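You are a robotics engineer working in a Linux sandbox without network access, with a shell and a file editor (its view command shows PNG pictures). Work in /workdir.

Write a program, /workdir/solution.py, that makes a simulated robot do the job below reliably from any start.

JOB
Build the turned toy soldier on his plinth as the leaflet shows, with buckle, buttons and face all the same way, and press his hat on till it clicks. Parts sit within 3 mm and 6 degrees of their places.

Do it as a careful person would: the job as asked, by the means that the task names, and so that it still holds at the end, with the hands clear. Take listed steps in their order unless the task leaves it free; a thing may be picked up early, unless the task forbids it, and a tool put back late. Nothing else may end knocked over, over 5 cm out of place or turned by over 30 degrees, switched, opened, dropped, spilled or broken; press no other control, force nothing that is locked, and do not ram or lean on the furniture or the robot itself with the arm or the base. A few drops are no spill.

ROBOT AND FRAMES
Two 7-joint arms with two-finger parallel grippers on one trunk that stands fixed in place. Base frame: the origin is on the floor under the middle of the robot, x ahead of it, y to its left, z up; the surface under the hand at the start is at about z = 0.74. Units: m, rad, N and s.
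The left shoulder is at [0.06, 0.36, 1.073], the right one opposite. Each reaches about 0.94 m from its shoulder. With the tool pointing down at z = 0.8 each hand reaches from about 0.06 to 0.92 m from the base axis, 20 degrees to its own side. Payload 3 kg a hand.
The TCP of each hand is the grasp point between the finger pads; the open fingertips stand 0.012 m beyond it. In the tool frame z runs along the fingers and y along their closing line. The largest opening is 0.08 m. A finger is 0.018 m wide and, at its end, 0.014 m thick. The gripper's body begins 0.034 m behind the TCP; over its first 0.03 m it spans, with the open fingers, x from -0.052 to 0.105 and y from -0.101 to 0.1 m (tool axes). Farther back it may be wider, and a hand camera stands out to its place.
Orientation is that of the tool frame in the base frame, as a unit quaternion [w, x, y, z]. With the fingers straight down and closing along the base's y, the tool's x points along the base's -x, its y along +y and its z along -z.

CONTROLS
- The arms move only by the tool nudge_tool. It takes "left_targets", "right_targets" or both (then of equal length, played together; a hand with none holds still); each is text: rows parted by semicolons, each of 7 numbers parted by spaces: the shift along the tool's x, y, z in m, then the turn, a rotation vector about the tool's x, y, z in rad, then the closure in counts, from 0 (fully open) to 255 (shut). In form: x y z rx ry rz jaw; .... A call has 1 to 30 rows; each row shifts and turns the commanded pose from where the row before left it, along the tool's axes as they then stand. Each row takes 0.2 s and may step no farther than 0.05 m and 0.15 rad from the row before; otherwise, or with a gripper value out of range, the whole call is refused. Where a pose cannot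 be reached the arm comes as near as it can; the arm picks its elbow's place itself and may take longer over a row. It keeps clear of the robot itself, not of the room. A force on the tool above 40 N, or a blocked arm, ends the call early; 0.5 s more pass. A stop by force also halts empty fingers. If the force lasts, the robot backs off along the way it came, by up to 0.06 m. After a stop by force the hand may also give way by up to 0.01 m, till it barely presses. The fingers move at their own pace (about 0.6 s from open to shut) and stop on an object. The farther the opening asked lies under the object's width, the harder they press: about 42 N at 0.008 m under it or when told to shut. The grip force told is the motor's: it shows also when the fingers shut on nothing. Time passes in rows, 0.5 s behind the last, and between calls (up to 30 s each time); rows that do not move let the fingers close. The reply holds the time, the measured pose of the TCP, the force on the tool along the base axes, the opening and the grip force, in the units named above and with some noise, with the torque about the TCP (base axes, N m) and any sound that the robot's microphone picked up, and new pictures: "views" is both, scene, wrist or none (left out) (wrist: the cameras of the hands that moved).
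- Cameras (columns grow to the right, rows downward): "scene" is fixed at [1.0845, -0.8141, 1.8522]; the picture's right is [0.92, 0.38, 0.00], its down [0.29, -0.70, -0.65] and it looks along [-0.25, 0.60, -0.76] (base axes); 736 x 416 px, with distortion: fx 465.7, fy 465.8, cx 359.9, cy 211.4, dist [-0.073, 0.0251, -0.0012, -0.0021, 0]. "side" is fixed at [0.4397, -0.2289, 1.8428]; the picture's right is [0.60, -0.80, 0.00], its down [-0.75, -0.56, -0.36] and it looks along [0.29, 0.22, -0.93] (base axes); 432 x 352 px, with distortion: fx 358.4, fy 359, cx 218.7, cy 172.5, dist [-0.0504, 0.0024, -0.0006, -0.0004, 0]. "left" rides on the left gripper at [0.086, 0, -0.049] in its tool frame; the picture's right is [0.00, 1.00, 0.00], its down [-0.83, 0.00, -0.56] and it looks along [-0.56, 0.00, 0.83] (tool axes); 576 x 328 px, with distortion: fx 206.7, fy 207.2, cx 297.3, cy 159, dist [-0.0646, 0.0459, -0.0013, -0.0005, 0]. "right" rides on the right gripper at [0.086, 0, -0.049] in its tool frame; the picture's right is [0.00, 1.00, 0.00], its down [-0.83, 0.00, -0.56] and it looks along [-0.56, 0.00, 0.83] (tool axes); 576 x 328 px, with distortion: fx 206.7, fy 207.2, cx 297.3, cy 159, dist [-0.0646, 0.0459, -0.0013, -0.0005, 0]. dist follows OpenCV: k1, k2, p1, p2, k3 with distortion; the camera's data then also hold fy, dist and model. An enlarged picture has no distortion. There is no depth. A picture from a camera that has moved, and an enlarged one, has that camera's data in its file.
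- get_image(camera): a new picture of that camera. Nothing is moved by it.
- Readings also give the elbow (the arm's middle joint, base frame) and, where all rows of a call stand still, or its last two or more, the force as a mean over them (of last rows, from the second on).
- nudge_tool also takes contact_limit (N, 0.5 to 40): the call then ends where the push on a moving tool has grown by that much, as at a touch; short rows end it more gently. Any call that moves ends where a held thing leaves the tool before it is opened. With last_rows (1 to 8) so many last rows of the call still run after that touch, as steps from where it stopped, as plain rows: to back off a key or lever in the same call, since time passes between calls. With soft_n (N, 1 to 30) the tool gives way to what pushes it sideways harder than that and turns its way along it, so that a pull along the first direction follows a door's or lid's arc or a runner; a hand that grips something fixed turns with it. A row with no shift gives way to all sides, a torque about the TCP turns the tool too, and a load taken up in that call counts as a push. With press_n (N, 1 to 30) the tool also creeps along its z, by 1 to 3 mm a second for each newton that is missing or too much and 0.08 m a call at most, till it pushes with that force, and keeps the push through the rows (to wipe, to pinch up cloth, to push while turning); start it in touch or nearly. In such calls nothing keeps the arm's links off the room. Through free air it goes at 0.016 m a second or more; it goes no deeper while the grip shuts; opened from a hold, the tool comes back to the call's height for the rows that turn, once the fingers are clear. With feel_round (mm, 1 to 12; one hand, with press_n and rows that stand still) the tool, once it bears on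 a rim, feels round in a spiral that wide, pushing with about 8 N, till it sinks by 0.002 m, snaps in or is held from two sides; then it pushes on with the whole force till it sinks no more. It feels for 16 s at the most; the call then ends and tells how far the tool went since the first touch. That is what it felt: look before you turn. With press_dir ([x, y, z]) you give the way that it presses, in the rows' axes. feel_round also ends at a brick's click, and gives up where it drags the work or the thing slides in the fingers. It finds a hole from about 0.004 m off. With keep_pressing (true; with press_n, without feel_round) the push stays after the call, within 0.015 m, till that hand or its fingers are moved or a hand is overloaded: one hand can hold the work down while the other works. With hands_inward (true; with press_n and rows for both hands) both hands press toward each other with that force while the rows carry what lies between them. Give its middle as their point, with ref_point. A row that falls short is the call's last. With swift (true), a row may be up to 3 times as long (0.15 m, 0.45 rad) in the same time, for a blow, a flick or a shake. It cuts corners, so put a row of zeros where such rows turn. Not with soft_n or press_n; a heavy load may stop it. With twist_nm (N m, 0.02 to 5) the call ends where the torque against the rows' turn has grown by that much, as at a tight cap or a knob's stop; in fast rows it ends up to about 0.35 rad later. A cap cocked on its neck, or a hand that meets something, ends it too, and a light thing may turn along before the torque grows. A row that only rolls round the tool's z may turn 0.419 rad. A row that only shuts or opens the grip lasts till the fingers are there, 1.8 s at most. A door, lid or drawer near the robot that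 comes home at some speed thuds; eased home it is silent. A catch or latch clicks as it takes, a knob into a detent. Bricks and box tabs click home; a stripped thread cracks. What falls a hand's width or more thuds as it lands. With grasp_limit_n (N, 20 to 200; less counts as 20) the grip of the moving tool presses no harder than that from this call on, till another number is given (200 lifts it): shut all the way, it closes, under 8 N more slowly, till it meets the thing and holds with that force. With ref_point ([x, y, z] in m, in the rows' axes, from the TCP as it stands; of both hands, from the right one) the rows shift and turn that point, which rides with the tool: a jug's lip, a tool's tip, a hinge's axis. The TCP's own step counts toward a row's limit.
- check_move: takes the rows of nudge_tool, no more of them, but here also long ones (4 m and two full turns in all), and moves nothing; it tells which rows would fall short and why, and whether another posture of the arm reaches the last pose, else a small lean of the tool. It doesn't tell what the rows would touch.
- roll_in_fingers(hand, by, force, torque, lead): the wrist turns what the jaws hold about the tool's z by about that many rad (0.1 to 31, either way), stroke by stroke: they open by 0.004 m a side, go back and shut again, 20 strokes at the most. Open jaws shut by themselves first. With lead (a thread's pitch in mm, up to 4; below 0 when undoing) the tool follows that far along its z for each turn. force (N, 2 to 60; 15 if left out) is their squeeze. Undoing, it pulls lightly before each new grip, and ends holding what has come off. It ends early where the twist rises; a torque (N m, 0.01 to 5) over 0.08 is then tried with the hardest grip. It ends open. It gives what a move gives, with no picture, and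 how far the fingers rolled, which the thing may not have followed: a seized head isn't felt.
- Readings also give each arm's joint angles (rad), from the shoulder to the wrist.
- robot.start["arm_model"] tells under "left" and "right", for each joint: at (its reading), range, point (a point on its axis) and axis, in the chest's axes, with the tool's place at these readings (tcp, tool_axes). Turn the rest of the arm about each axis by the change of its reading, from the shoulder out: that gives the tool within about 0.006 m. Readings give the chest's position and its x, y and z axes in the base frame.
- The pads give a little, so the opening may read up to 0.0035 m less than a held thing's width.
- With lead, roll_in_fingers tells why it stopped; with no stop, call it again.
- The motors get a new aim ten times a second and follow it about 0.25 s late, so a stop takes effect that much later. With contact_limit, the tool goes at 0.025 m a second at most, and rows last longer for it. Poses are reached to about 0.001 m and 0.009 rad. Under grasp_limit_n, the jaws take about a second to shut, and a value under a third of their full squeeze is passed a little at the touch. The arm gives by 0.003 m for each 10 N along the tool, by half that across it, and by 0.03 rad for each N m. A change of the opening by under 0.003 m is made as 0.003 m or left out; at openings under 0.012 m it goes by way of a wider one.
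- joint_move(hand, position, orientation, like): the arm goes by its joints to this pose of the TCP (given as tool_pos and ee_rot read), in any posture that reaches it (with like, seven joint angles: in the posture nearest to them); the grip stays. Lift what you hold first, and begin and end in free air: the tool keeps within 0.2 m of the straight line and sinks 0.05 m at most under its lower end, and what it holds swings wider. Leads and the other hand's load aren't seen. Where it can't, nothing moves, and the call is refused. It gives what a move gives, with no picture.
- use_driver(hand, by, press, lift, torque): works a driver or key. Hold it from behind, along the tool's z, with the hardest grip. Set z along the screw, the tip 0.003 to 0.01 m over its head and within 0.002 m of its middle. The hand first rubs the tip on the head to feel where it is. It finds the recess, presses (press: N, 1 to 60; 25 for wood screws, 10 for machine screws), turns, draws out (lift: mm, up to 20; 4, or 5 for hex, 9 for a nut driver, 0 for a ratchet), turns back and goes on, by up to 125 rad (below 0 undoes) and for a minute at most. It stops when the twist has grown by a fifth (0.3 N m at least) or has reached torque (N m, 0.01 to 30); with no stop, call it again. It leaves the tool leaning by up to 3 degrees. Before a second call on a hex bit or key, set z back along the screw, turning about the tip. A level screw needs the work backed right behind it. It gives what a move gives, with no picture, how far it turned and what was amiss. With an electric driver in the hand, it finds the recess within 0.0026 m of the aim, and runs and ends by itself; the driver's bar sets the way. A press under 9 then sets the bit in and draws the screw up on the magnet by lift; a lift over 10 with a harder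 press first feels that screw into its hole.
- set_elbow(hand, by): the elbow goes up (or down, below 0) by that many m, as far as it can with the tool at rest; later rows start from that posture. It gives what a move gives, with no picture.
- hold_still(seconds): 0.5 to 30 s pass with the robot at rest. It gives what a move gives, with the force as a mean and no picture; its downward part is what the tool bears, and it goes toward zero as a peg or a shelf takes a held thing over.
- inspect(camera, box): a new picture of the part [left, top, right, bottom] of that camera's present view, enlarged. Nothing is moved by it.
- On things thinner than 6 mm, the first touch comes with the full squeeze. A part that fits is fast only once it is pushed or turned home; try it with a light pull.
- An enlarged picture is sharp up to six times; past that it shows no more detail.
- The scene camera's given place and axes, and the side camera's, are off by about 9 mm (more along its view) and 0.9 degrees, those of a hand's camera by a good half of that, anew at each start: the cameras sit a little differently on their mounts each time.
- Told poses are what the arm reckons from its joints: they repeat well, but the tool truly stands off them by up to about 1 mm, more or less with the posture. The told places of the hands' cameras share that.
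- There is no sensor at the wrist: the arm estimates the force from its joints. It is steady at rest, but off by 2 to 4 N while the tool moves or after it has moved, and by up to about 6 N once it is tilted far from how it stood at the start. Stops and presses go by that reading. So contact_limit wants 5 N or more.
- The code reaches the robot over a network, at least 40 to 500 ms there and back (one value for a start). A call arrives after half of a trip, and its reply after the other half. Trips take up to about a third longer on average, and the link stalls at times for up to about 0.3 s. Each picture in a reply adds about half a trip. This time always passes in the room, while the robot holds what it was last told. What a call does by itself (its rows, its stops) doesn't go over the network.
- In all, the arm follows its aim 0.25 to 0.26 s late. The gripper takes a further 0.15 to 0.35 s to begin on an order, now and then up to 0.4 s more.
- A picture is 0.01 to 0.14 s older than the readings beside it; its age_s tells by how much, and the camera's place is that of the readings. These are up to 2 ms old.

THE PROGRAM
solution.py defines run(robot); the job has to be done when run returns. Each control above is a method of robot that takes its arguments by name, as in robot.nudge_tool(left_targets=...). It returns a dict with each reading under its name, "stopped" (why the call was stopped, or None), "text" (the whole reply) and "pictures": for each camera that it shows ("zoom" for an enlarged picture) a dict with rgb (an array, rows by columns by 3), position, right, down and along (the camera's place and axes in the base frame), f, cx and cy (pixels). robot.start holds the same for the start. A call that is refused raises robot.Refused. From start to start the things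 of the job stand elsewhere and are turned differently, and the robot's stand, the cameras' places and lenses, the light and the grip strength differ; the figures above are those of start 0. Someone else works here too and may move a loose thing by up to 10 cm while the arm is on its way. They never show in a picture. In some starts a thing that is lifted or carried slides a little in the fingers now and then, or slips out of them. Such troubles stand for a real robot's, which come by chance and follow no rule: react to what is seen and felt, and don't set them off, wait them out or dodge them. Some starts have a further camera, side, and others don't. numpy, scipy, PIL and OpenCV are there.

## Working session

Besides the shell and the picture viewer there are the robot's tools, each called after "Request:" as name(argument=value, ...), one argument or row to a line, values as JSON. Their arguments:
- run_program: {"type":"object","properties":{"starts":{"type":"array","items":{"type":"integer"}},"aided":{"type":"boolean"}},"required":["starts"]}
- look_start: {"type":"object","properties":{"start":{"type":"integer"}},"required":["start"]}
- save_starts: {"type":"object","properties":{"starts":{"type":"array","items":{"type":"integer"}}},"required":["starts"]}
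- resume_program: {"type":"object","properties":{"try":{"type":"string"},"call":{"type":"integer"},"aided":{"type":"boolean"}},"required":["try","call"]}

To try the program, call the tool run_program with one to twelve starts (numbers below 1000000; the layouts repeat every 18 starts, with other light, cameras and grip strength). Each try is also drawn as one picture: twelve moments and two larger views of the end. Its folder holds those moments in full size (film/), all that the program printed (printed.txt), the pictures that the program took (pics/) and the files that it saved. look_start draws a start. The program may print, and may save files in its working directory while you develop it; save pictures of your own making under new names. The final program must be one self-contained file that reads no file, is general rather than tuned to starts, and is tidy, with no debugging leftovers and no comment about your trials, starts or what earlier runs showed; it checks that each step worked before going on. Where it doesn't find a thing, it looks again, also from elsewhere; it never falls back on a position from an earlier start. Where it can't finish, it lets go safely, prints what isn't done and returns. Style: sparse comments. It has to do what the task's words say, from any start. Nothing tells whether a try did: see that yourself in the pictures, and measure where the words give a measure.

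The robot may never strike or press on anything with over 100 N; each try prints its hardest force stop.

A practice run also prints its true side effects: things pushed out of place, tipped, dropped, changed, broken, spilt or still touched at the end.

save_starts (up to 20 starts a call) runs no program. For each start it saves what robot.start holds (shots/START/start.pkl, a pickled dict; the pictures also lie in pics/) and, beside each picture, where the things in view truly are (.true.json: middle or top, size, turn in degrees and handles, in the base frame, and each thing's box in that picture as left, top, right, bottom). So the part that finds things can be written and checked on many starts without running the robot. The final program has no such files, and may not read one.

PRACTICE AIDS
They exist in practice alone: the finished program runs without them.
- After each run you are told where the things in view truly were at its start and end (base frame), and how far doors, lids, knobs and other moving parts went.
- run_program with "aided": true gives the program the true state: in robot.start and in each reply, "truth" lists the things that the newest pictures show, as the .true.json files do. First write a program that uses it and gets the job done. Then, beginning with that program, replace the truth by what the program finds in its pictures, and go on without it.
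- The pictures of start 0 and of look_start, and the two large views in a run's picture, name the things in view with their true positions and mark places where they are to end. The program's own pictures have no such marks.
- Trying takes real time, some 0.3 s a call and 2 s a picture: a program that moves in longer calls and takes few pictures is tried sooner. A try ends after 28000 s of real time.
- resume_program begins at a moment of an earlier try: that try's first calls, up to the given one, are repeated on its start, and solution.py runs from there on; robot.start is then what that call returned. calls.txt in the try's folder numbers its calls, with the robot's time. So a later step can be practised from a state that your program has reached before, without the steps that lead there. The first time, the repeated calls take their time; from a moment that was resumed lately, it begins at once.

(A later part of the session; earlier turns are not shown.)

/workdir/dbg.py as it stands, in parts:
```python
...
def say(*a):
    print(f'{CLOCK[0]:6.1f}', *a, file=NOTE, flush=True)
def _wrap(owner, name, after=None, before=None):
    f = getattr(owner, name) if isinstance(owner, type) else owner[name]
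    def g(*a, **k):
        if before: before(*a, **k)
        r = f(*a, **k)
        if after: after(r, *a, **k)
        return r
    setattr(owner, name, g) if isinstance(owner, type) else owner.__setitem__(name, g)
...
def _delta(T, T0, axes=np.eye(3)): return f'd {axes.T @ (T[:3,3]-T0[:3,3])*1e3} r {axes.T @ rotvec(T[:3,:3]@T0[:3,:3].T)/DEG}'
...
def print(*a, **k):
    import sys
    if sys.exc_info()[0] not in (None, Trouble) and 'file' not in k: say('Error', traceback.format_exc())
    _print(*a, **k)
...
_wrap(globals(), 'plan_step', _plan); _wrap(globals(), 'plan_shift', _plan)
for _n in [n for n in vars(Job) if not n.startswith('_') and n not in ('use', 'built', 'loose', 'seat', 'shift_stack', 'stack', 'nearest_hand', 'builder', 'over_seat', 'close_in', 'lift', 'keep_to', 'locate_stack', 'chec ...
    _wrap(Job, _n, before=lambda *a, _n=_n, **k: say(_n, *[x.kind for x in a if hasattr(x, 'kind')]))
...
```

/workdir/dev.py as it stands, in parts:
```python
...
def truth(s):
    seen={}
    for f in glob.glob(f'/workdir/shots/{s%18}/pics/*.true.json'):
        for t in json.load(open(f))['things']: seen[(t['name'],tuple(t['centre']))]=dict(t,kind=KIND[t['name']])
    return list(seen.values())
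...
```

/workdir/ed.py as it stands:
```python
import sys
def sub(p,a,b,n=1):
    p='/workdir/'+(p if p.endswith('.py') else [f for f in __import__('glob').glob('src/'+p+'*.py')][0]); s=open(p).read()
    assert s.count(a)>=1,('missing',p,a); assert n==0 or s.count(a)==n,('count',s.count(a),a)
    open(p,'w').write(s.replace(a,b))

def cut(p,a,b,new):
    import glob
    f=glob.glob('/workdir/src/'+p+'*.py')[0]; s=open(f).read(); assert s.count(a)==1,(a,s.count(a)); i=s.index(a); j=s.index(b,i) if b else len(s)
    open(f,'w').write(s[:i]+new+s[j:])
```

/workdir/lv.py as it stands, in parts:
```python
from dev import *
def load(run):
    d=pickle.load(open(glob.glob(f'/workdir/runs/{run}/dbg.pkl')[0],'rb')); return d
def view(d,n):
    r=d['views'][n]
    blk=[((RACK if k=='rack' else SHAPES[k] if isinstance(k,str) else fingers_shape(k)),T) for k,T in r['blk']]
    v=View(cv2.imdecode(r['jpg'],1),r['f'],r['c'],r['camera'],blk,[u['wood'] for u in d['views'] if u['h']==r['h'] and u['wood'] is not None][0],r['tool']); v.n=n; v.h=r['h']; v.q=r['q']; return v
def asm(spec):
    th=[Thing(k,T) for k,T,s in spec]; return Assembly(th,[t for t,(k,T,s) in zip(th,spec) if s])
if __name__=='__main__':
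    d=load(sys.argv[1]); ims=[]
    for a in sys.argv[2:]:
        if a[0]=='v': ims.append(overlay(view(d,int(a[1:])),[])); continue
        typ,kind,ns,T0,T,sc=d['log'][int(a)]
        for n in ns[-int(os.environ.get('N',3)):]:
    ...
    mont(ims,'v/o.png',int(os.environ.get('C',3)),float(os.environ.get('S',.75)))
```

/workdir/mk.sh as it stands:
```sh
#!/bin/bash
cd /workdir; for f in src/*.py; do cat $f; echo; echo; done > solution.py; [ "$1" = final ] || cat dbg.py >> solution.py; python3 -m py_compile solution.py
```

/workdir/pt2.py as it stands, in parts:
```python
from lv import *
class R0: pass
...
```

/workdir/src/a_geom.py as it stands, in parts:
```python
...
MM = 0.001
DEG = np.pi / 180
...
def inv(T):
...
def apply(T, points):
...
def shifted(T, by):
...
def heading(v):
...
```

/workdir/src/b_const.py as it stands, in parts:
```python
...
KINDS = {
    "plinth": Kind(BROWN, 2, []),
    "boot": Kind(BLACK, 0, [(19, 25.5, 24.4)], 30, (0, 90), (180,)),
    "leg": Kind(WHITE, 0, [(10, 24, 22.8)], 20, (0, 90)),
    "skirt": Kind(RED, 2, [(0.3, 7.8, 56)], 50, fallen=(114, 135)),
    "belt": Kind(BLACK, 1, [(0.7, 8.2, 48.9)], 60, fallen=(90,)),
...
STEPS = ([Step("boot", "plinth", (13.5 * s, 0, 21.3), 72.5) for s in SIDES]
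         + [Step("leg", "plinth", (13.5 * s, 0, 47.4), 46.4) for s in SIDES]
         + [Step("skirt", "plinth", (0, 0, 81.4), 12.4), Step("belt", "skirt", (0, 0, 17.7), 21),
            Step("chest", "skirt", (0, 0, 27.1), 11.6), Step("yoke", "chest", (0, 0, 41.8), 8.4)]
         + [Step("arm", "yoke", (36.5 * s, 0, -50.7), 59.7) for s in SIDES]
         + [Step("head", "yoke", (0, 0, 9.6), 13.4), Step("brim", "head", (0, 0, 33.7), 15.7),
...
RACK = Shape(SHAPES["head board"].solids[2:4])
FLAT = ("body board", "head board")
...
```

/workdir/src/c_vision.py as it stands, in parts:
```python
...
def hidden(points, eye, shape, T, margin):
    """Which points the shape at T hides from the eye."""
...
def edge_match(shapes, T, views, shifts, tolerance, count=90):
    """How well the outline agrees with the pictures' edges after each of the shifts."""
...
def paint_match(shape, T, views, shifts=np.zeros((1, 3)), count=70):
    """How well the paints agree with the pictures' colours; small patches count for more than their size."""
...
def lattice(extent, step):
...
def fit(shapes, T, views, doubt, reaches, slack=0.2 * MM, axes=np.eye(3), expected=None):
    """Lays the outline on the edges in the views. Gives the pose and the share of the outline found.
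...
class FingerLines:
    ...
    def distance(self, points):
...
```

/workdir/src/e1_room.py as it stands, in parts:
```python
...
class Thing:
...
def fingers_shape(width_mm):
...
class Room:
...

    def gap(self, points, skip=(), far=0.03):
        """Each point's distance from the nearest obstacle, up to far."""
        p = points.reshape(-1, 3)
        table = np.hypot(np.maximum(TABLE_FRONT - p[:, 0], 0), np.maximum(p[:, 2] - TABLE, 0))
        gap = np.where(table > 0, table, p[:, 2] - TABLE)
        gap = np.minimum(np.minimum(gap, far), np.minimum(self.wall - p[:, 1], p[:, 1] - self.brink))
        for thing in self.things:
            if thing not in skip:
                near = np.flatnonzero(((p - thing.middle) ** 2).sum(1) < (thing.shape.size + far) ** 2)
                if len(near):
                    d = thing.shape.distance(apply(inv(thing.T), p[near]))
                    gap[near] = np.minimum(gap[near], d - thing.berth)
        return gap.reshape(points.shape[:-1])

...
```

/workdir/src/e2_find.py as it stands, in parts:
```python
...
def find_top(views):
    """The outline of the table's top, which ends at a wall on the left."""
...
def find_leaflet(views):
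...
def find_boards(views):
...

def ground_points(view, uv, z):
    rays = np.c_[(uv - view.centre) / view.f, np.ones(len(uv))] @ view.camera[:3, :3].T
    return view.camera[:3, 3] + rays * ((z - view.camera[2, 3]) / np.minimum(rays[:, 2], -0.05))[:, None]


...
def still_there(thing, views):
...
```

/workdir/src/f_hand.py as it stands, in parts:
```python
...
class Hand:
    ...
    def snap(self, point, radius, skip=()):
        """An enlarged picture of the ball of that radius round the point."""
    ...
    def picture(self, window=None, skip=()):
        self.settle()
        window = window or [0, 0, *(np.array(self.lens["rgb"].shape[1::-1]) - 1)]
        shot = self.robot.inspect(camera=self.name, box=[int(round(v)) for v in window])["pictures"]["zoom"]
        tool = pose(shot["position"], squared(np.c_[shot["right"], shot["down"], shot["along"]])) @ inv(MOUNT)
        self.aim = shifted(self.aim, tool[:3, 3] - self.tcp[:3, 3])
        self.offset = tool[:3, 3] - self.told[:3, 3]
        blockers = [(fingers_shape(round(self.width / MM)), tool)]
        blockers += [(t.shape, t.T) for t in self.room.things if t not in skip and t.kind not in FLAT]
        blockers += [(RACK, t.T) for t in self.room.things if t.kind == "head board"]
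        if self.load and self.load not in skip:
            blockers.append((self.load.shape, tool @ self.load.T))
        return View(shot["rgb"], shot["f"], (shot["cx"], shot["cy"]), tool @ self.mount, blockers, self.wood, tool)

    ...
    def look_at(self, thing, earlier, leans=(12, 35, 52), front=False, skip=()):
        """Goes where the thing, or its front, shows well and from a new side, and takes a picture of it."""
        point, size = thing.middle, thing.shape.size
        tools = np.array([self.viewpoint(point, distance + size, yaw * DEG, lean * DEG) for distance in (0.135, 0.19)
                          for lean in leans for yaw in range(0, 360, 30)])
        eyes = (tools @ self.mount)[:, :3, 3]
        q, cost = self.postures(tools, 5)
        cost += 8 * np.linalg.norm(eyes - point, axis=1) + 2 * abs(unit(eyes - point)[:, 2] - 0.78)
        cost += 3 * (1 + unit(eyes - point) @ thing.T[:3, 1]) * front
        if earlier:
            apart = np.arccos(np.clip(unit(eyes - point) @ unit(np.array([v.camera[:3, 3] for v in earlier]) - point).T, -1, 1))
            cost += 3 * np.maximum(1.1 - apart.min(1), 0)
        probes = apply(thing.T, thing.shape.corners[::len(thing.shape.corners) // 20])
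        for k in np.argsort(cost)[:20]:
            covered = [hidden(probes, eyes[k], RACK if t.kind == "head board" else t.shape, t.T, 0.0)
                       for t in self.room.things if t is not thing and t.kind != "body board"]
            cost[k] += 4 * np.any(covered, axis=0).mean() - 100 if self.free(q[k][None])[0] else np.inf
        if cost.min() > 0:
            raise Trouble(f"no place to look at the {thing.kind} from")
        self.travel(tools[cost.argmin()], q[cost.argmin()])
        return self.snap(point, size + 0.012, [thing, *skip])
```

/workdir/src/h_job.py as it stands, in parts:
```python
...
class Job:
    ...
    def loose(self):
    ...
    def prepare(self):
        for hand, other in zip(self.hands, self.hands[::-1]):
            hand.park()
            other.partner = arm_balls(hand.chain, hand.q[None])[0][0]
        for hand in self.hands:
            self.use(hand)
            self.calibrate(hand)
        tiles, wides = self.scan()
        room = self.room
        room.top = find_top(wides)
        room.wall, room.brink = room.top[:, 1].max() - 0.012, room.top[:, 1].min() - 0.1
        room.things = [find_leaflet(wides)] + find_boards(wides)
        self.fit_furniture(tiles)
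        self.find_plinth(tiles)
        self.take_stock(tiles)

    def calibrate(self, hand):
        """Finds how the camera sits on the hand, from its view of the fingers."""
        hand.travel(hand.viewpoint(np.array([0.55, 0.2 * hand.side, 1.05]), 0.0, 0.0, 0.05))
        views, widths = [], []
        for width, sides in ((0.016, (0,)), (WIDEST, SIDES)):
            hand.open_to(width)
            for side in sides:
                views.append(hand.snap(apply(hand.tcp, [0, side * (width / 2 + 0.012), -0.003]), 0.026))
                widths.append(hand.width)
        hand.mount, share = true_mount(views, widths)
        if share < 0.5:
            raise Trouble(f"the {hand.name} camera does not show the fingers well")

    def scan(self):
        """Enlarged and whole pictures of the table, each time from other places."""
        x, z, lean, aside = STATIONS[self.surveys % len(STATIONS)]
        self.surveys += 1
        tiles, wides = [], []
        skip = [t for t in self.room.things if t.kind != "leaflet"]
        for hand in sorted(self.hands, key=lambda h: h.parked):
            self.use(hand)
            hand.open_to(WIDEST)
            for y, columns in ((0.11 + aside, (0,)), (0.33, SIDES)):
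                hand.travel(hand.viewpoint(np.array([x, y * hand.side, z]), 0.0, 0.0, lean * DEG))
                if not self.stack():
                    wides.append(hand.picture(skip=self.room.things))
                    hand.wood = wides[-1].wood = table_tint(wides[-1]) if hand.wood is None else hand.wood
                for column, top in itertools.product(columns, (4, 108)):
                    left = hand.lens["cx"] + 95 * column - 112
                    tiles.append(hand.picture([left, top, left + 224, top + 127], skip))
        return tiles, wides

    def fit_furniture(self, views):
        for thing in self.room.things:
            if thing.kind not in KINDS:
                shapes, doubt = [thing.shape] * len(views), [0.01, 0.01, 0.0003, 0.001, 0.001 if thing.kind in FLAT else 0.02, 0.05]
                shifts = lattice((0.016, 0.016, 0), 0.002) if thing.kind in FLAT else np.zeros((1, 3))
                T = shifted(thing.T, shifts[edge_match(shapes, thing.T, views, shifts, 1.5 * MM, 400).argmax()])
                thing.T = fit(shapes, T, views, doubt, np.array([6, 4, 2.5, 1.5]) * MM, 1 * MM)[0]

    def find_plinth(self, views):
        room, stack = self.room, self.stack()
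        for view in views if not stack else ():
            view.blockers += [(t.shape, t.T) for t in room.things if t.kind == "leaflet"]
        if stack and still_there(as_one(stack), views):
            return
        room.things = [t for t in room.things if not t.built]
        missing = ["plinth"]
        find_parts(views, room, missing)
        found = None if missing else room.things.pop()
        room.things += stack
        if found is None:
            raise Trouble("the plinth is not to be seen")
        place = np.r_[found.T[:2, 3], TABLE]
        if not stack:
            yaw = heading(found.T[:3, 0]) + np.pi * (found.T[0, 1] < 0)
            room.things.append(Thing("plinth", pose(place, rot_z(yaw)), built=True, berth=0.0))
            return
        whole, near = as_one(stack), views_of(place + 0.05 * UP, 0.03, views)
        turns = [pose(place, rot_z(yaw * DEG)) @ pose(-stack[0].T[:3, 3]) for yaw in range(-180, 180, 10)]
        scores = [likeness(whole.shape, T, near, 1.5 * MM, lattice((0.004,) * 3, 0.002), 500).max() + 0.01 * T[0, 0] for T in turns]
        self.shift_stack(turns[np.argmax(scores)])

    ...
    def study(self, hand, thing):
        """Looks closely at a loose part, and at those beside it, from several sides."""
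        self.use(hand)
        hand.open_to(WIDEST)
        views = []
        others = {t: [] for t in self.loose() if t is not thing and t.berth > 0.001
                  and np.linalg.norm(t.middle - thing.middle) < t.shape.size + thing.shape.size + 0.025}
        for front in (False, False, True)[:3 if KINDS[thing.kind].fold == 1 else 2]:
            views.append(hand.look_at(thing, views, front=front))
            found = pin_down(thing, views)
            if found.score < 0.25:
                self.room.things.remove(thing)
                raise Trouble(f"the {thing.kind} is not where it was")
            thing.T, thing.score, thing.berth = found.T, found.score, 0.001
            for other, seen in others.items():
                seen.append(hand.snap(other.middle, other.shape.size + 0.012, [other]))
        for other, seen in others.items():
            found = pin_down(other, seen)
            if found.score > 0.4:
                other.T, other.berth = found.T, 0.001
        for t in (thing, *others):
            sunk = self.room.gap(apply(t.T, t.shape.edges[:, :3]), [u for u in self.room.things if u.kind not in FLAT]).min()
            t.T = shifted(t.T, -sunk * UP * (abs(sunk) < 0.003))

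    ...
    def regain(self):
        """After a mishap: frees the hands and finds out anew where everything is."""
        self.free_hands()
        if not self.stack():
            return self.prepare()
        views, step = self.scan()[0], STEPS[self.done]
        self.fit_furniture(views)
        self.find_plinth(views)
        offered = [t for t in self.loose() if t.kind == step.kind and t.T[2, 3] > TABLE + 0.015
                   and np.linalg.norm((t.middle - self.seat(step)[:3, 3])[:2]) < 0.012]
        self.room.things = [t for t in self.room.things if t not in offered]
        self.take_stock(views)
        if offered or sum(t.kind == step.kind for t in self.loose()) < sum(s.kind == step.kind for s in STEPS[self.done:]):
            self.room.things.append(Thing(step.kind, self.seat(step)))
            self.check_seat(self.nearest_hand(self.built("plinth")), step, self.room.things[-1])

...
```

```bash
cd /workdir; cat > /tmp/e.py <<'EOF'
from ed import *
sub('e1', '''    def gap(self, points, skip=(), far=0.03):
''', '''    def blockers(self, skip=()):
        """What may stand in a camera's way."""
        return [(RACK if t.kind == "head board" else t.shape, t.T) for t in self.things
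                if t not in skip and t.kind != "body board"]

    def gap(self, points, skip=(), far=0.03):
''')
sub('f_', '''        blockers = [(fingers_shape(round(self.width / MM)), tool)]
        blockers += [(t.shape, t.T) for t in self.room.things if t not in skip and t.kind not in FLAT]
        blockers += [(RACK, t.T) for t in self.room.things if t.kind == "head board"]
''', '''        blockers = [(fingers_shape(round(self.width / MM)), tool)] + self.room.blockers(skip)
''')
sub('f_', '''            covered = [hidden(probes, eyes[k], RACK if t.kind == "head board" else t.shape, t.T, 0.0)
                       for t in self.room.things if t is not thing and t.kind != "body board"]
''', '''            covered = [hidden(probes, eyes[k], shape, T, 0.0) for shape, T in self.room.blockers([thing])]
''')
sub('e2', '''def ground_points(view, uv, z):
''', '''def refitted(thing, views):
    """The board or leaflet at the place nearby where its outline agrees best with the views."""
    flat, shapes = thing.kind in FLAT, [thing.shape] * len(views)
    shifts = lattice((0.016 * flat, 0.016 * flat, 0), 0.002)
    T = shifted(thing.T, shifts[edge_match(shapes, thing.T, views, shifts, 1.5 * MM, 400).argmax()])
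    doubt = [0.01, 0.01, 0.0003, 0.001, 0.001 if flat else 0.02, 0.05]
    T, share = fit(shapes, T, views, doubt, np.array([6, 4, 2.5, 1.5]) * MM, 1 * MM)
    return Thing(thing.kind, T, share * paint_match(thing.shape, T, views, count=200)[0], berth=thing.berth)


def ground_points(view, uv, z):
''')
EOF
PYTHONPATH=. python3 /tmp/e.py
cat > t14.py <<'EOF'
from lv import *
def surveys(run):
    d=load(run); V=d['views']; ts=[float(l.split()[0]) for l in open(f'runs/{run}/log.txt') if l.split()[1:2]==['scan']]
    te=[float(l.split()[0]) for l in open(f'runs/{run}/log.txt') if l.split()[1:2]==['find_plinth']]
    for a,b in zip(ts,te):
        vs=[view(d,n) for n in range(len(V)) if a<V[n]['t']<=b+.05]
        for v in vs: v.blockers=v.blockers[:1]
        yield d,vs
if __name__=='__main__':
  for run in sys.argv[1:]:
    for d,vs in surveys(run):
        tiles=[v for v in vs if v.f>300]; t0=time.time()
        B=[refitted(b,tiles) for b in find_boards(tiles)]
        print(run,len(vs),*[f'{b.kind} {b.score:.2f} {(b.middle*1e3)[:2].round()} {heading(b.T[:3,0])/DEG:.0f}' for b in sorted(B,key=lambda b:b.kind)],f'{time.time()-t0:.0f}s',flush=True)
EOF
python3 t14.py 021_start57 021_start62 019_start14 019_start16 021_start54
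```

```text
021_start57 16 body board 0.71 [731. 296.] -16 head board 0.74 [ 741. -308.] -0 4s
021_start57 12 body board 0.89 [731. 296.] -16 head board 0.79 [ 741. -308.] -0 4s
021_start57 12 body board 0.83 [731. 296.] -16 head board 0.75 [ 722. -335.] -3 4s
021_start57 12 body board 0.91 [731. 296.] -16 head board 0.85 [ 721. -335.] -3 4s
021_start62 16 body board 0.65 [762. 300.] -3 head board 0.66 [ 744. -282.] 12 4s
021_start62 12 body board 0.80 [762. 300.] -3 head board 0.74 [ 744. -281.] 12 4s
019_start14 16 body board 0.66 [754. 272.] -4 head board 0.67 [ 758. -314.] -4 5s
019_start14 12 body board 0.75 [755. 271.] -4 head board 0.72 [ 758. -314.] -4 4s
019_start14 12 body board 0.66 [755. 272.] -4 head board 0.68 [ 758. -314.] -4 5s
019_start14 12 body board 0.85 [754. 272.] -4 head board 0.68 [ 758. -314.] -4 4s
019_start14 12 body board 0.94 [755. 271.] -4 head board 0.73 [ 758. -314.] -4 4s
019_start14 12 body board 0.83 [754. 272.] -4 head board 0.73 [ 758. -315.] -4 5s
019_start14 12 body board 0.84 [754. 271.] -4 head board 0.76 [ 758. -315.] -4 5s
019_start16 16 body board 0.75 [728. 255.] -2 head board 0.73 [ 753. -308.] -3 4s
019_start16 12 body board 0.77 [728. 254.] -2 head board 0.78 [ 753. -308.] -3 4s
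021_start54 16 body board 0.76 [742. 303.] 0 head board 0.75 [ 738. -260.] -2 4s
021_start54 12 body board 0.81 [742. 303.] 0 head board 0.76 [ 738. -260.] -2 4s
```

```bash
cd /workdir; cat > /tmp/e.py <<'EOF'
from ed import *
cut('h_', '''        tiles, wides = self.scan()
        room = self.room
''', '''    def calibrate(''', '''
''')
sub('h_', '''        skip = [t for t in self.room.things if t.kind != "leaflet"]
''', '')
sub('h_', "left + 224, top + 127], skip))", "left + 224, top + 127], self.room.things))")
cut('h_', '''    def fit_furniture(''', '''        if stack and still_there(''', '''    def survey(self):
        """Finds the table, the leaflet and the boards; gives the views to look for the parts in."""
        room, (tiles, wides) = self.room, self.scan()
        if wides:
            room.top = find_top(wides)
            room.wall, room.brink = room.top[:, 1].max() - 0.012, room.top[:, 1].min() - 0.1
            room.things = [refitted(find_leaflet(wides), tiles)]
        boards = [refitted(t, tiles) for t in room.things + find_boards(wides or tiles) if t.kind in FLAT]
        best = {t.kind: t for t in sorted(boards, key=lambda t: t.score)}
        room.things = [t for t in room.things if t.kind not in FLAT] + list(best.values())
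        for view in tiles:
            view.blockers += room.blockers(self.stack() + self.loose())
        return tiles

    def find_plinth(self, views):
        room, stack = self.room, self.stack()
''')
sub('h_', '''            return self.prepare()
        views, step = self.scan()[0], STEPS[self.done]
        self.fit_furniture(views)
''', '''            self.prepare()
        views, step = self.survey(), STEPS[self.done]
''')
sub('h_', '''        views = []
        others = {t: []''', '''        views, wides = [], []
        racks = [t for t in self.room.things if t.kind == "head board" and RACK.distance(apply(inv(t.T), thing.middle)) < 0.06]
        others = {t: []''')
sub('h_', '''                seen.append(hand.snap(other.middle, other.shape.size + 0.012, [other]))
''', '''                seen.append(hand.snap(other.middle, other.shape.size + 0.012, [other]))
            wides += [hand.snap(thing.middle, 0.08, racks) for _ in racks]
        for board in racks:
            found = refitted(board, wides)
            board.T = found.T if found.score > 0.45 else board.T
''')
EOF
PYTHONPATH=. python3 /tmp/e.py; sed -i "s/'fit_furniture', //" dbg.py; cat >> dbg.py <<'EOF'
_wrap(globals(), 'refitted', lambda r, th, v: say(f'  refit {th.kind} {len(v)} {r.score:.2f}', _delta(r.T, th.T)) if len(v) < 6 else 0)
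EOF
./mk.sh; sed -n '/looking over the table/,/def shift_stack/p' src/h_job.py
cat > t15.py <<'EOF'
from t14 import *
from pt2 import R0
for run in sys.argv[1:]:
    lay=int(run.split('start')[1])%18
    d,vs=next(surveys(run)); rb=R0(); rb.start=pickle.load(open(f'shots/{lay}/start.pkl','rb'))
    job=Job(rb); job.surveys=1; job.scan=lambda: ([v for v in vs if v.f>300],[v for v in vs if v.f<=300])
    job.prepare=lambda:0; job.free_hands=lambda:0; job.check_seat=lambda *a:print('check_seat')
    t0=time.time(); job.regain(); tr=truth(lay); out=[]
    for t in job.room.things:
        if t.kind in KINDS:
            e=min(np.linalg.norm(t.middle-u['centre']) for u in tr if u['kind']==t.kind)*1e3
            if e>5: out.append(f'{t.kind} {e:.0f} ({t.score:.2f})')
    print(run,len(job.room.things),out,f'{time.time()-t0:.0f}s',flush=True)
EOF
python3 t15.py 021_start{54,55,57} 019_start{12,13,14} & python3 t15.py 021_start{59,62,64} 019_start{15,16,17}; wait
```

```text
    # ---- looking over the table

    def prepare(self):
        for hand, other in zip(self.hands, self.hands[::-1]):
            hand.park()
            other.partner = arm_balls(hand.chain, hand.q[None])[0][0]
        for hand in self.hands:
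            self.use(hand)
            self.calibrate(hand)

    def calibrate(self, hand):
        """Finds how the camera sits on the hand, from its view of the fingers."""
        hand.travel(hand.viewpoint(np.array([0.55, 0.2 * hand.side, 1.05]), 0.0, 0.0, 0.05))
        views, widths = [], []
        for width, sides in ((0.016, (0,)), (WIDEST, SIDES)):
            hand.open_to(width)
            for side in sides:
                views.append(hand.snap(apply(hand.tcp, [0, side * (width / 2 + 0.012), -0.003]), 0.026))
                widths.append(hand.width)
        hand.mount, share = true_mount(views, widths)
        if share < 0.5:
            raise Trouble(f"the {hand.name} camera does not show the fingers well")

    def scan(self):
        """Enlarged and whole pictures of the table, each time from other places."""
        x, z, lean, aside = STATIONS[self.surveys % len(STATIONS)]
        self.surveys += 1
        tiles, wides = [], []
        for hand in sorted(self.hands, key=lambda h: h.parked):
            self.use(hand)
            hand.open_to(WIDEST)
            for y, columns in ((0.11 + aside, (0,)), (0.33, SIDES)):
                hand.travel(hand.viewpoint(np.array([x, y * hand.side, z]), 0.0, 0.0, lean * DEG))
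                if not self.stack():
                    wides.append(hand.picture(skip=self.room.things))
                    hand.wood = wides[-1].wood = table_tint(wides[-1]) if hand.wood is None else hand.wood
                for column, top in itertools.product(columns, (4, 108)):
                    left = hand.lens["cx"] + 95 * column - 112
                    tiles.append(hand.picture([left, top, left + 224, top + 127], self.room.things))
        return tiles, wides

    def survey(self):
        """Finds the table, the leaflet and the boards; gives the views to look for the parts in."""
        room, (tiles, wides) = self.room, self.scan()
        if wides:
            room.top = find_top(wides)
            room.wall, room.brink = room.top[:, 1].max() - 0.012, room.top[:, 1].min() - 0.1
            room.things = [refitted(find_leaflet(wides), tiles)]
        boards = [refitted(t, tiles) for t in room.things + find_boards(wides or tiles) if t.kind in FLAT]
        best = {t.kind: t for t in sorted(boards, key=lambda t: t.score)}
        room.things = [t for t in room.things if t.kind not in FLAT] + list(best.values())
        for view in tiles:
            view.blockers += room.blockers(self.stack() + self.loose())
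        return tiles

    def find_plinth(self, views):
        room, stack = self.room, self.stack()
        if stack and still_there(as_one(stack), views):
            return
        room.things = [t for t in room.things if not t.built]
        missing = ["plinth"]
        find_parts(views, room, missing)
        found = None if missing else room.things.pop()
        room.things += stack
        if found is None:
            raise Trouble("the plinth is not to be seen")
        place = np.r_[found.T[:2, 3], TABLE]
        if not stack:
            yaw = heading(found.T[:3, 0]) + np.pi * (found.T[0, 1] < 0)
            room.things.append(Thing("plinth", pose(place, rot_z(yaw)), built=True, berth=0.0))
            return
        whole, near = as_one(stack), views_of(place + 0.05 * UP, 0.03, views)
        turns = [pose(place, rot_z(yaw * DEG)) @ pose(-stack[0].T[:3, 3]) for yaw in range(-180, 180, 10)]
        scores = [likeness(whole.shape, T, near, 1.5 * MM, lattice((0.004,) * 3, 0.002), 500).max() + 0.01 * T[0, 0] for T in turns]
        self.shift_stack(turns[np.argmax(scores)])

    def take_stock(self, views):
        """Forgets the parts that are no longer where they were, and looks for all that are missing."""
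        wanted = [step.kind for step in STEPS[self.done:]]
        for thing in self.loose():
            if thing.kind in wanted and (thing.T[2, 3] > TABLE + 0.03 or still_there(thing, views)):
                wanted.remove(thing.kind)
            else:
                self.room.things.remove(thing)
        find_parts(views, self.room, wanted, fallen=self.surveys > 1)
        if self.surveys > 1 and wanted:
            find_parts(views, self.room, wanted, anyhow=True)

    def shift_stack(self, change):
021_start54 18 ['chest 11 (0.63)', 'brim 17 (0.77)', 'arm 6 (0.77)'] 18s
021_start59 18 ['skirt 8 (0.30)', 'yoke 6 (0.87)', 'brim 16 (0.72)', 'arm 9 (0.45)', 'leg 7 (0.69)'] 23s
021_start55 18 ['brim 15 (0.80)', 'arm 9 (0.82)', 'arm 7 (0.72)'] 22s
021_start62 18 ['chest 8 (0.28)', 'hat 12 (0.73)', 'brim 9 (0.72)', 'head 5 (0.80)', 'boot 7 (0.67)', 'boot 6 (0.55)', 'leg 8 (0.76)'] 26s
021_start57 18 ['hat 6 (0.80)', 'brim 14 (0.77)', 'boot 13 (0.48)'] 23s
021_start64 18 ['hat 12 (0.45)', 'arm 6 (0.61)', 'arm 9 (0.60)'] 28s
019_start12 18 ['brim 14 (0.81)'] 25s
019_start15 18 ['plume 7 (0.74)'] 23s
019_start13 18 ['brim 16 (0.76)', 'boot 9 (0.31)', 'plume 8 (0.91)'] 25s
019_start16 18 ['yoke 6 (0.36)', 'brim 13 (0.79)', 'arm 6 (0.37)', 'boot 14 (0.45)', 'plume 9 (0.78)'] 29s
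019_start14 18 ['hat 13 (0.66)', 'brim 6 (0.73)', 'arm 12 (0.55)', 'leg 6 (0.66)'] 27s
019_start17 18 ['brim 16 (0.80)', 'boot 7 (0.43)', 'leg 9 (0.75)', 'leg 6 (0.73)'] 23s
```

```bash
cd /workdir; grep -n " 120[56]\.[0-9] s" runs/021_start57/calls.txt | tail -3; ./mk.sh; python3 rs.py 021_start57 'p = [t for t in room.things if t.kind == "plume"][0]; p.built = False; p.T = d["log"][187][3];;b = [t for t in room.things if t.kind == "head board"][0]; b.T = shifted(b.T, (.004, .006, 0));;job.done = 13; job.surveys = 2;;job.do_step(STEPS[13]);;job.done = 13; p = job.stack()[-1]; room.things.remove(p);;job.build();;job.leave()'; python3 -m py_compile solution.py
```

```text
825:825 1206.2 s hold_still
826:826 1206.2 s inspect
827:827 1206.3 s inspect
```

Request:
save_starts(
  starts=[57],
)

```text
shots/57: start.pkl, pics/000_scene.true.json, pics/000_right.true.json, pics/000_left.true.json, pics/000_side.true.json
```

Request:
resume_program(
  try="021_start57",
  call=827,
)

```text
start 57: the program ran to its end; ended at 1510 s after 268 calls; force stops 0; side effects: none; picture: runs/025_start57/film.png
truly, at the start (base frame, m): dowelled plinth middle [0.732, -0.019, 0.787], turned -50.0 degrees; boot middle [0.606, 0.31, 0.762], turned -165.0 degrees; trouser leg middle [0.846, 0.258, 0.766], turned 65.0 degrees; boot middle [0.59, 0.39, 0.751], turned -98.0 degrees; trouser leg middle [0.864, 0.418, 0.751], turned -15.0 degrees; coat skirt middle [0.593, 0.1, 0.759], turned -123.0 degrees; belt middle [0.743, 0.396, 0.753], turned 110.0 degrees; buttoned chest middle [0.79, 0.163, 0.774], turned 57.0 degrees; shoulder yoke middle [0.8, 0.332, 0.76], turned -104.0 degrees; arm middle [0.869, -0.293, 0.757], turned 6.0 degrees; arm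 middle [0.904, -0.195, 0.748], turned -156.0 degrees; painted head middle [0.574, -0.361, 0.765], turned -40.0 degrees; hat brim middle [0.665, -0.393, 0.759], turned -90.0 degrees; plume middle [0.789, -0.321, 0.768], turned 169.0 degrees; tall hat middle [0.843, -0.426, 0.766], turned 23.0 degrees; soldier head board middle [0.74, -0.308, 0.758], turned -90.0 degrees
truly, at the end (base frame, m): dowelled plinth middle [0.73, -0.019, 0.787], turned -51.0 degrees; boot middle [0.739, -0.029, 0.775], turned -88.0 degrees; trouser leg middle [0.739, -0.029, 0.805], turned 105.0 degrees; boot middle [0.722, -0.008, 0.775], turned 76.0 degrees; trouser leg middle [0.722, -0.008, 0.805], turned 31.0 degrees; coat skirt middle [0.73, -0.018, 0.841], turned 129.0 degrees; belt middle [0.731, -0.018, 0.844], turned -52.0 degrees; buttoned chest middle [0.731, -0.018, 0.874], turned -52.0 degrees; shoulder yoke middle [0.731, -0.017, 0.902], turned 129.0 degrees; arm middle [0.708, 0.011, 0.876], turned -155.0 degrees; arm middle [0.754, -0.046, 0.876], turned 32.0 degrees; painted head middle [0.731, -0.017, 0.925], turned -50.0 degrees; hat brim middle [0.73, -0.018, 0.936], turned -59.0 degrees; plume middle [0.681, -0.346, 0.756], turned -86.0 degrees; tall hat middle [0.731, -0.017, 0.956], turned 58.0 degrees
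Looking again: 
Looking again: 
Looking again: 
Looking again: 
Looking again: 
Looking again: 
Looking again: 
Looking again: 
Looking again: 
Looking again: 
done 13 clock 1510 real 302 cpu 55 views 128
```

```bash
cd /workdir; cut -c1-180 runs/025_start57/log.txt | head -70
```

```text
1207.5 do_step plume
1207.5 face_front
1207.5 face_error
1211.0   measure 0 soldier [0, 1] 0.64 d [ 0.2 -0.2  0.4] r [-0.1 -0.   0.2]
1211.0   spin 1 belt -2.0 share 0.73 yaw -51.7
1211.0   spin 2 chest -1.3 share 0.79 yaw -51.7
1211.0   spin 3 head 1.0 share 0.85 yaw -50.1
1211.0   FACE 1.6
1211.0 study plume
1211.0   route 2 0.1s False [[694.0, -41.0, 1001.0], [712.0, -103.0, 995.0], [785.0, -349.0, 822.0]]
1217.8   pin 4 plume [2] 0.72 [ 778.6 -347.   756.5] tilt 86.3 yaw 143.9
1225.4   pin 5 plume [2, 4] 0.65 [ 778.5 -347.2  756.8] tilt 86.7 yaw 143.5
1225.4   refit head board 2 0.82 d [-4.9 -6.1  0.1] r [ 0.  0. -0.]
1225.4 PLAN right plume None
1225.4 shift plume
1225.4 PLAN right plume cost 3.40 rough True w 16 open 23 toolz [0.04, 0.04, -1.0] -> [0.0, 0.0, -1.0] end [ 699.2 -344.5  759.9]
1225.4 grasp plume
1230.6   open 23 -> 23.2
1234.5   measure 6 plume [6] 0.84 d [0.1 0.  0.4] r [ 0.3 -0.2 -0.1]
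1234.5   measure 7 plume [6] 0.84 d [0. 0. 0.] r [ 0. -0. -0.]
1236.4   glide {'step': 0.005, 'contact_limit': 9} tcp [ 777.3 -348.8  783.2] miss d [-0.2 -0.4 -0.2] r [ 0.2 -0.1  0.1] F [0.  0.1 1.1] w 23.2
1237.2   homed [-0.2 -0.3 -0. ] F [-0.3  0.   1.1]
1238.8   glide {'step': 0.003, 'contact_limit': 7} tcp [ 777.9 -346.9  769.6] miss d [-0.4  0.6  0.1] r [ 0.2 -0.1  0.1] F [-1.2  0.1  0. ] w 23.2
1240.5   glide {'step': 0.0012, 'contact_limit': 7} tcp [ 778.4 -348.2  763.2] miss d [-0.3 -0.2 -0.2] r [ 0.2 -0.1  0.1] F [-0.1  0.2  1.2] w 23.2
1241.6   measure 8 plume [6, 7] 0.81 d [ 0.  -0.  -0.1] r [0.  0.  0.1]
1241.6   measure 9 plume [7] 0.78 d [-0.1 -0.2  0. ] r [-0.1  0.1  0. ]
1242.8   open 0 -> 14.3
1245.7 set_down
1245.7   route 2 0.2s True [[778.0, -347.0, 793.0], [758.0, -346.0, 823.0], [680.0, -345.0, 797.0]]
1252.7   glide {'step': 0.004, 'contact_limit': 8} tcp [ 680.2 -344.9  779.1] miss d [0.3 0.1 0.2] r [-0.1 -0.   0.1] F [-1.3  0.8  1.1] w 14.3
1254.9   glide {'step': 0.0015, 'contact_limit': 6} tcp [ 680.2 -344.7  767.1] miss d [0.3 0.3 0.2] r [-0.1 -0.   0.1] F [-0.6 -0.4  0.2] w 14.3
1254.9 let_go
1256.4   open 23 -> 23.2
1259.4 regain
1259.4 free_hands
1260.5 survey
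1260.5 scan
1271.2   ASTRAY right [0.58, 0.2, -0.1, 1.77, 0.02, 1.18, 0.47] [0.11, -0.02, -0.06, 2.04, -0.0, 1.12, 0.05] [0.33, -0.02, -0.27, 2.04, -0.01, 1.12, 0.06] [0.6052, -0.3303, 1.0888]
1280.8   ASTRAY left [0.48, 0.21, 0.01, 1.74, 0.0, 1.2, 0.49] [0.09, -0.01, -0.03, 2.03, 0.0, 1.13, 0.06] [0.23, -0.01, -0.17, 2.02, 0.0, 1.13, 0.06] [0.6083, 0.3282, 1.0925]
1283.7 find_plinth
1283.7 Error Traceback (most recent call last):
  File "solution.py", line 2126, in build
    self.regain()
    ~~~~~~~~~~~^^
  File "solution.py", line 2169, in g
    r = f(*a, **k)
  File "solution.py", line 2113, in regain
    and np.linalg.norm((t.middle - self.seat(step)[:3, 3])[:2]) < 0.012]
                                   ~~~~~~~~~^^^^^^
  File "solution.py", line 1675, in seat
    T = self.built(step.guide).T @ pose(np.array(step.seat) * MM)
        ~~~~~~~~~~^^^^^^^^^^^^
  File "solution.py", line 1669, in built
    return next(t for t in self.stack() if t.kind == kind)
StopIteration

1283.7 regain
1283.7 free_hands
1289.8 survey
1289.8 scan
1307.2 find_plinth
1307.2 Error Traceback (most recent call last):
  File "solution.py", line 2126, in build
    self.regain()
    ~~~~~~~~~~~^^
  File "solution.py", line 2169, in g
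    r = f(*a, **k)
  File "solution.py", line 2113, in regain
    and np.linalg.norm((t.middle - self.seat(step)[:3, 3])[:2]) < 0.012]
                                   ~~~~~~~~~^^^^^^
```

```bash
cd /workdir; ./mk.sh; tail -5 solution.py | cut -c1-100
```

```text
        print(f'done {JOB[0].done} clock {CLOCK[0]:.0f} real {time.time()-t0:.0f} cpu {time.process_
        pickle.dump(dict(log=LOG, views=VIEWS, things=[(t.kind, t.T, t.built, t.berth) for t in JOB[
_wrap(globals(), 'measure_spin', lambda r, th, v: (QUIET.__setitem__(0, 0), LOG.append(('spin', th.k
_wrap(Job, 'face_error', lambda r, *a: say(f'  FACE {r/DEG:.1f}'))
_wrap(globals(), 'refitted', lambda r, th, v: say(f'  refit {th.kind} {len(v)} {r.score:.2f}', _delt
```

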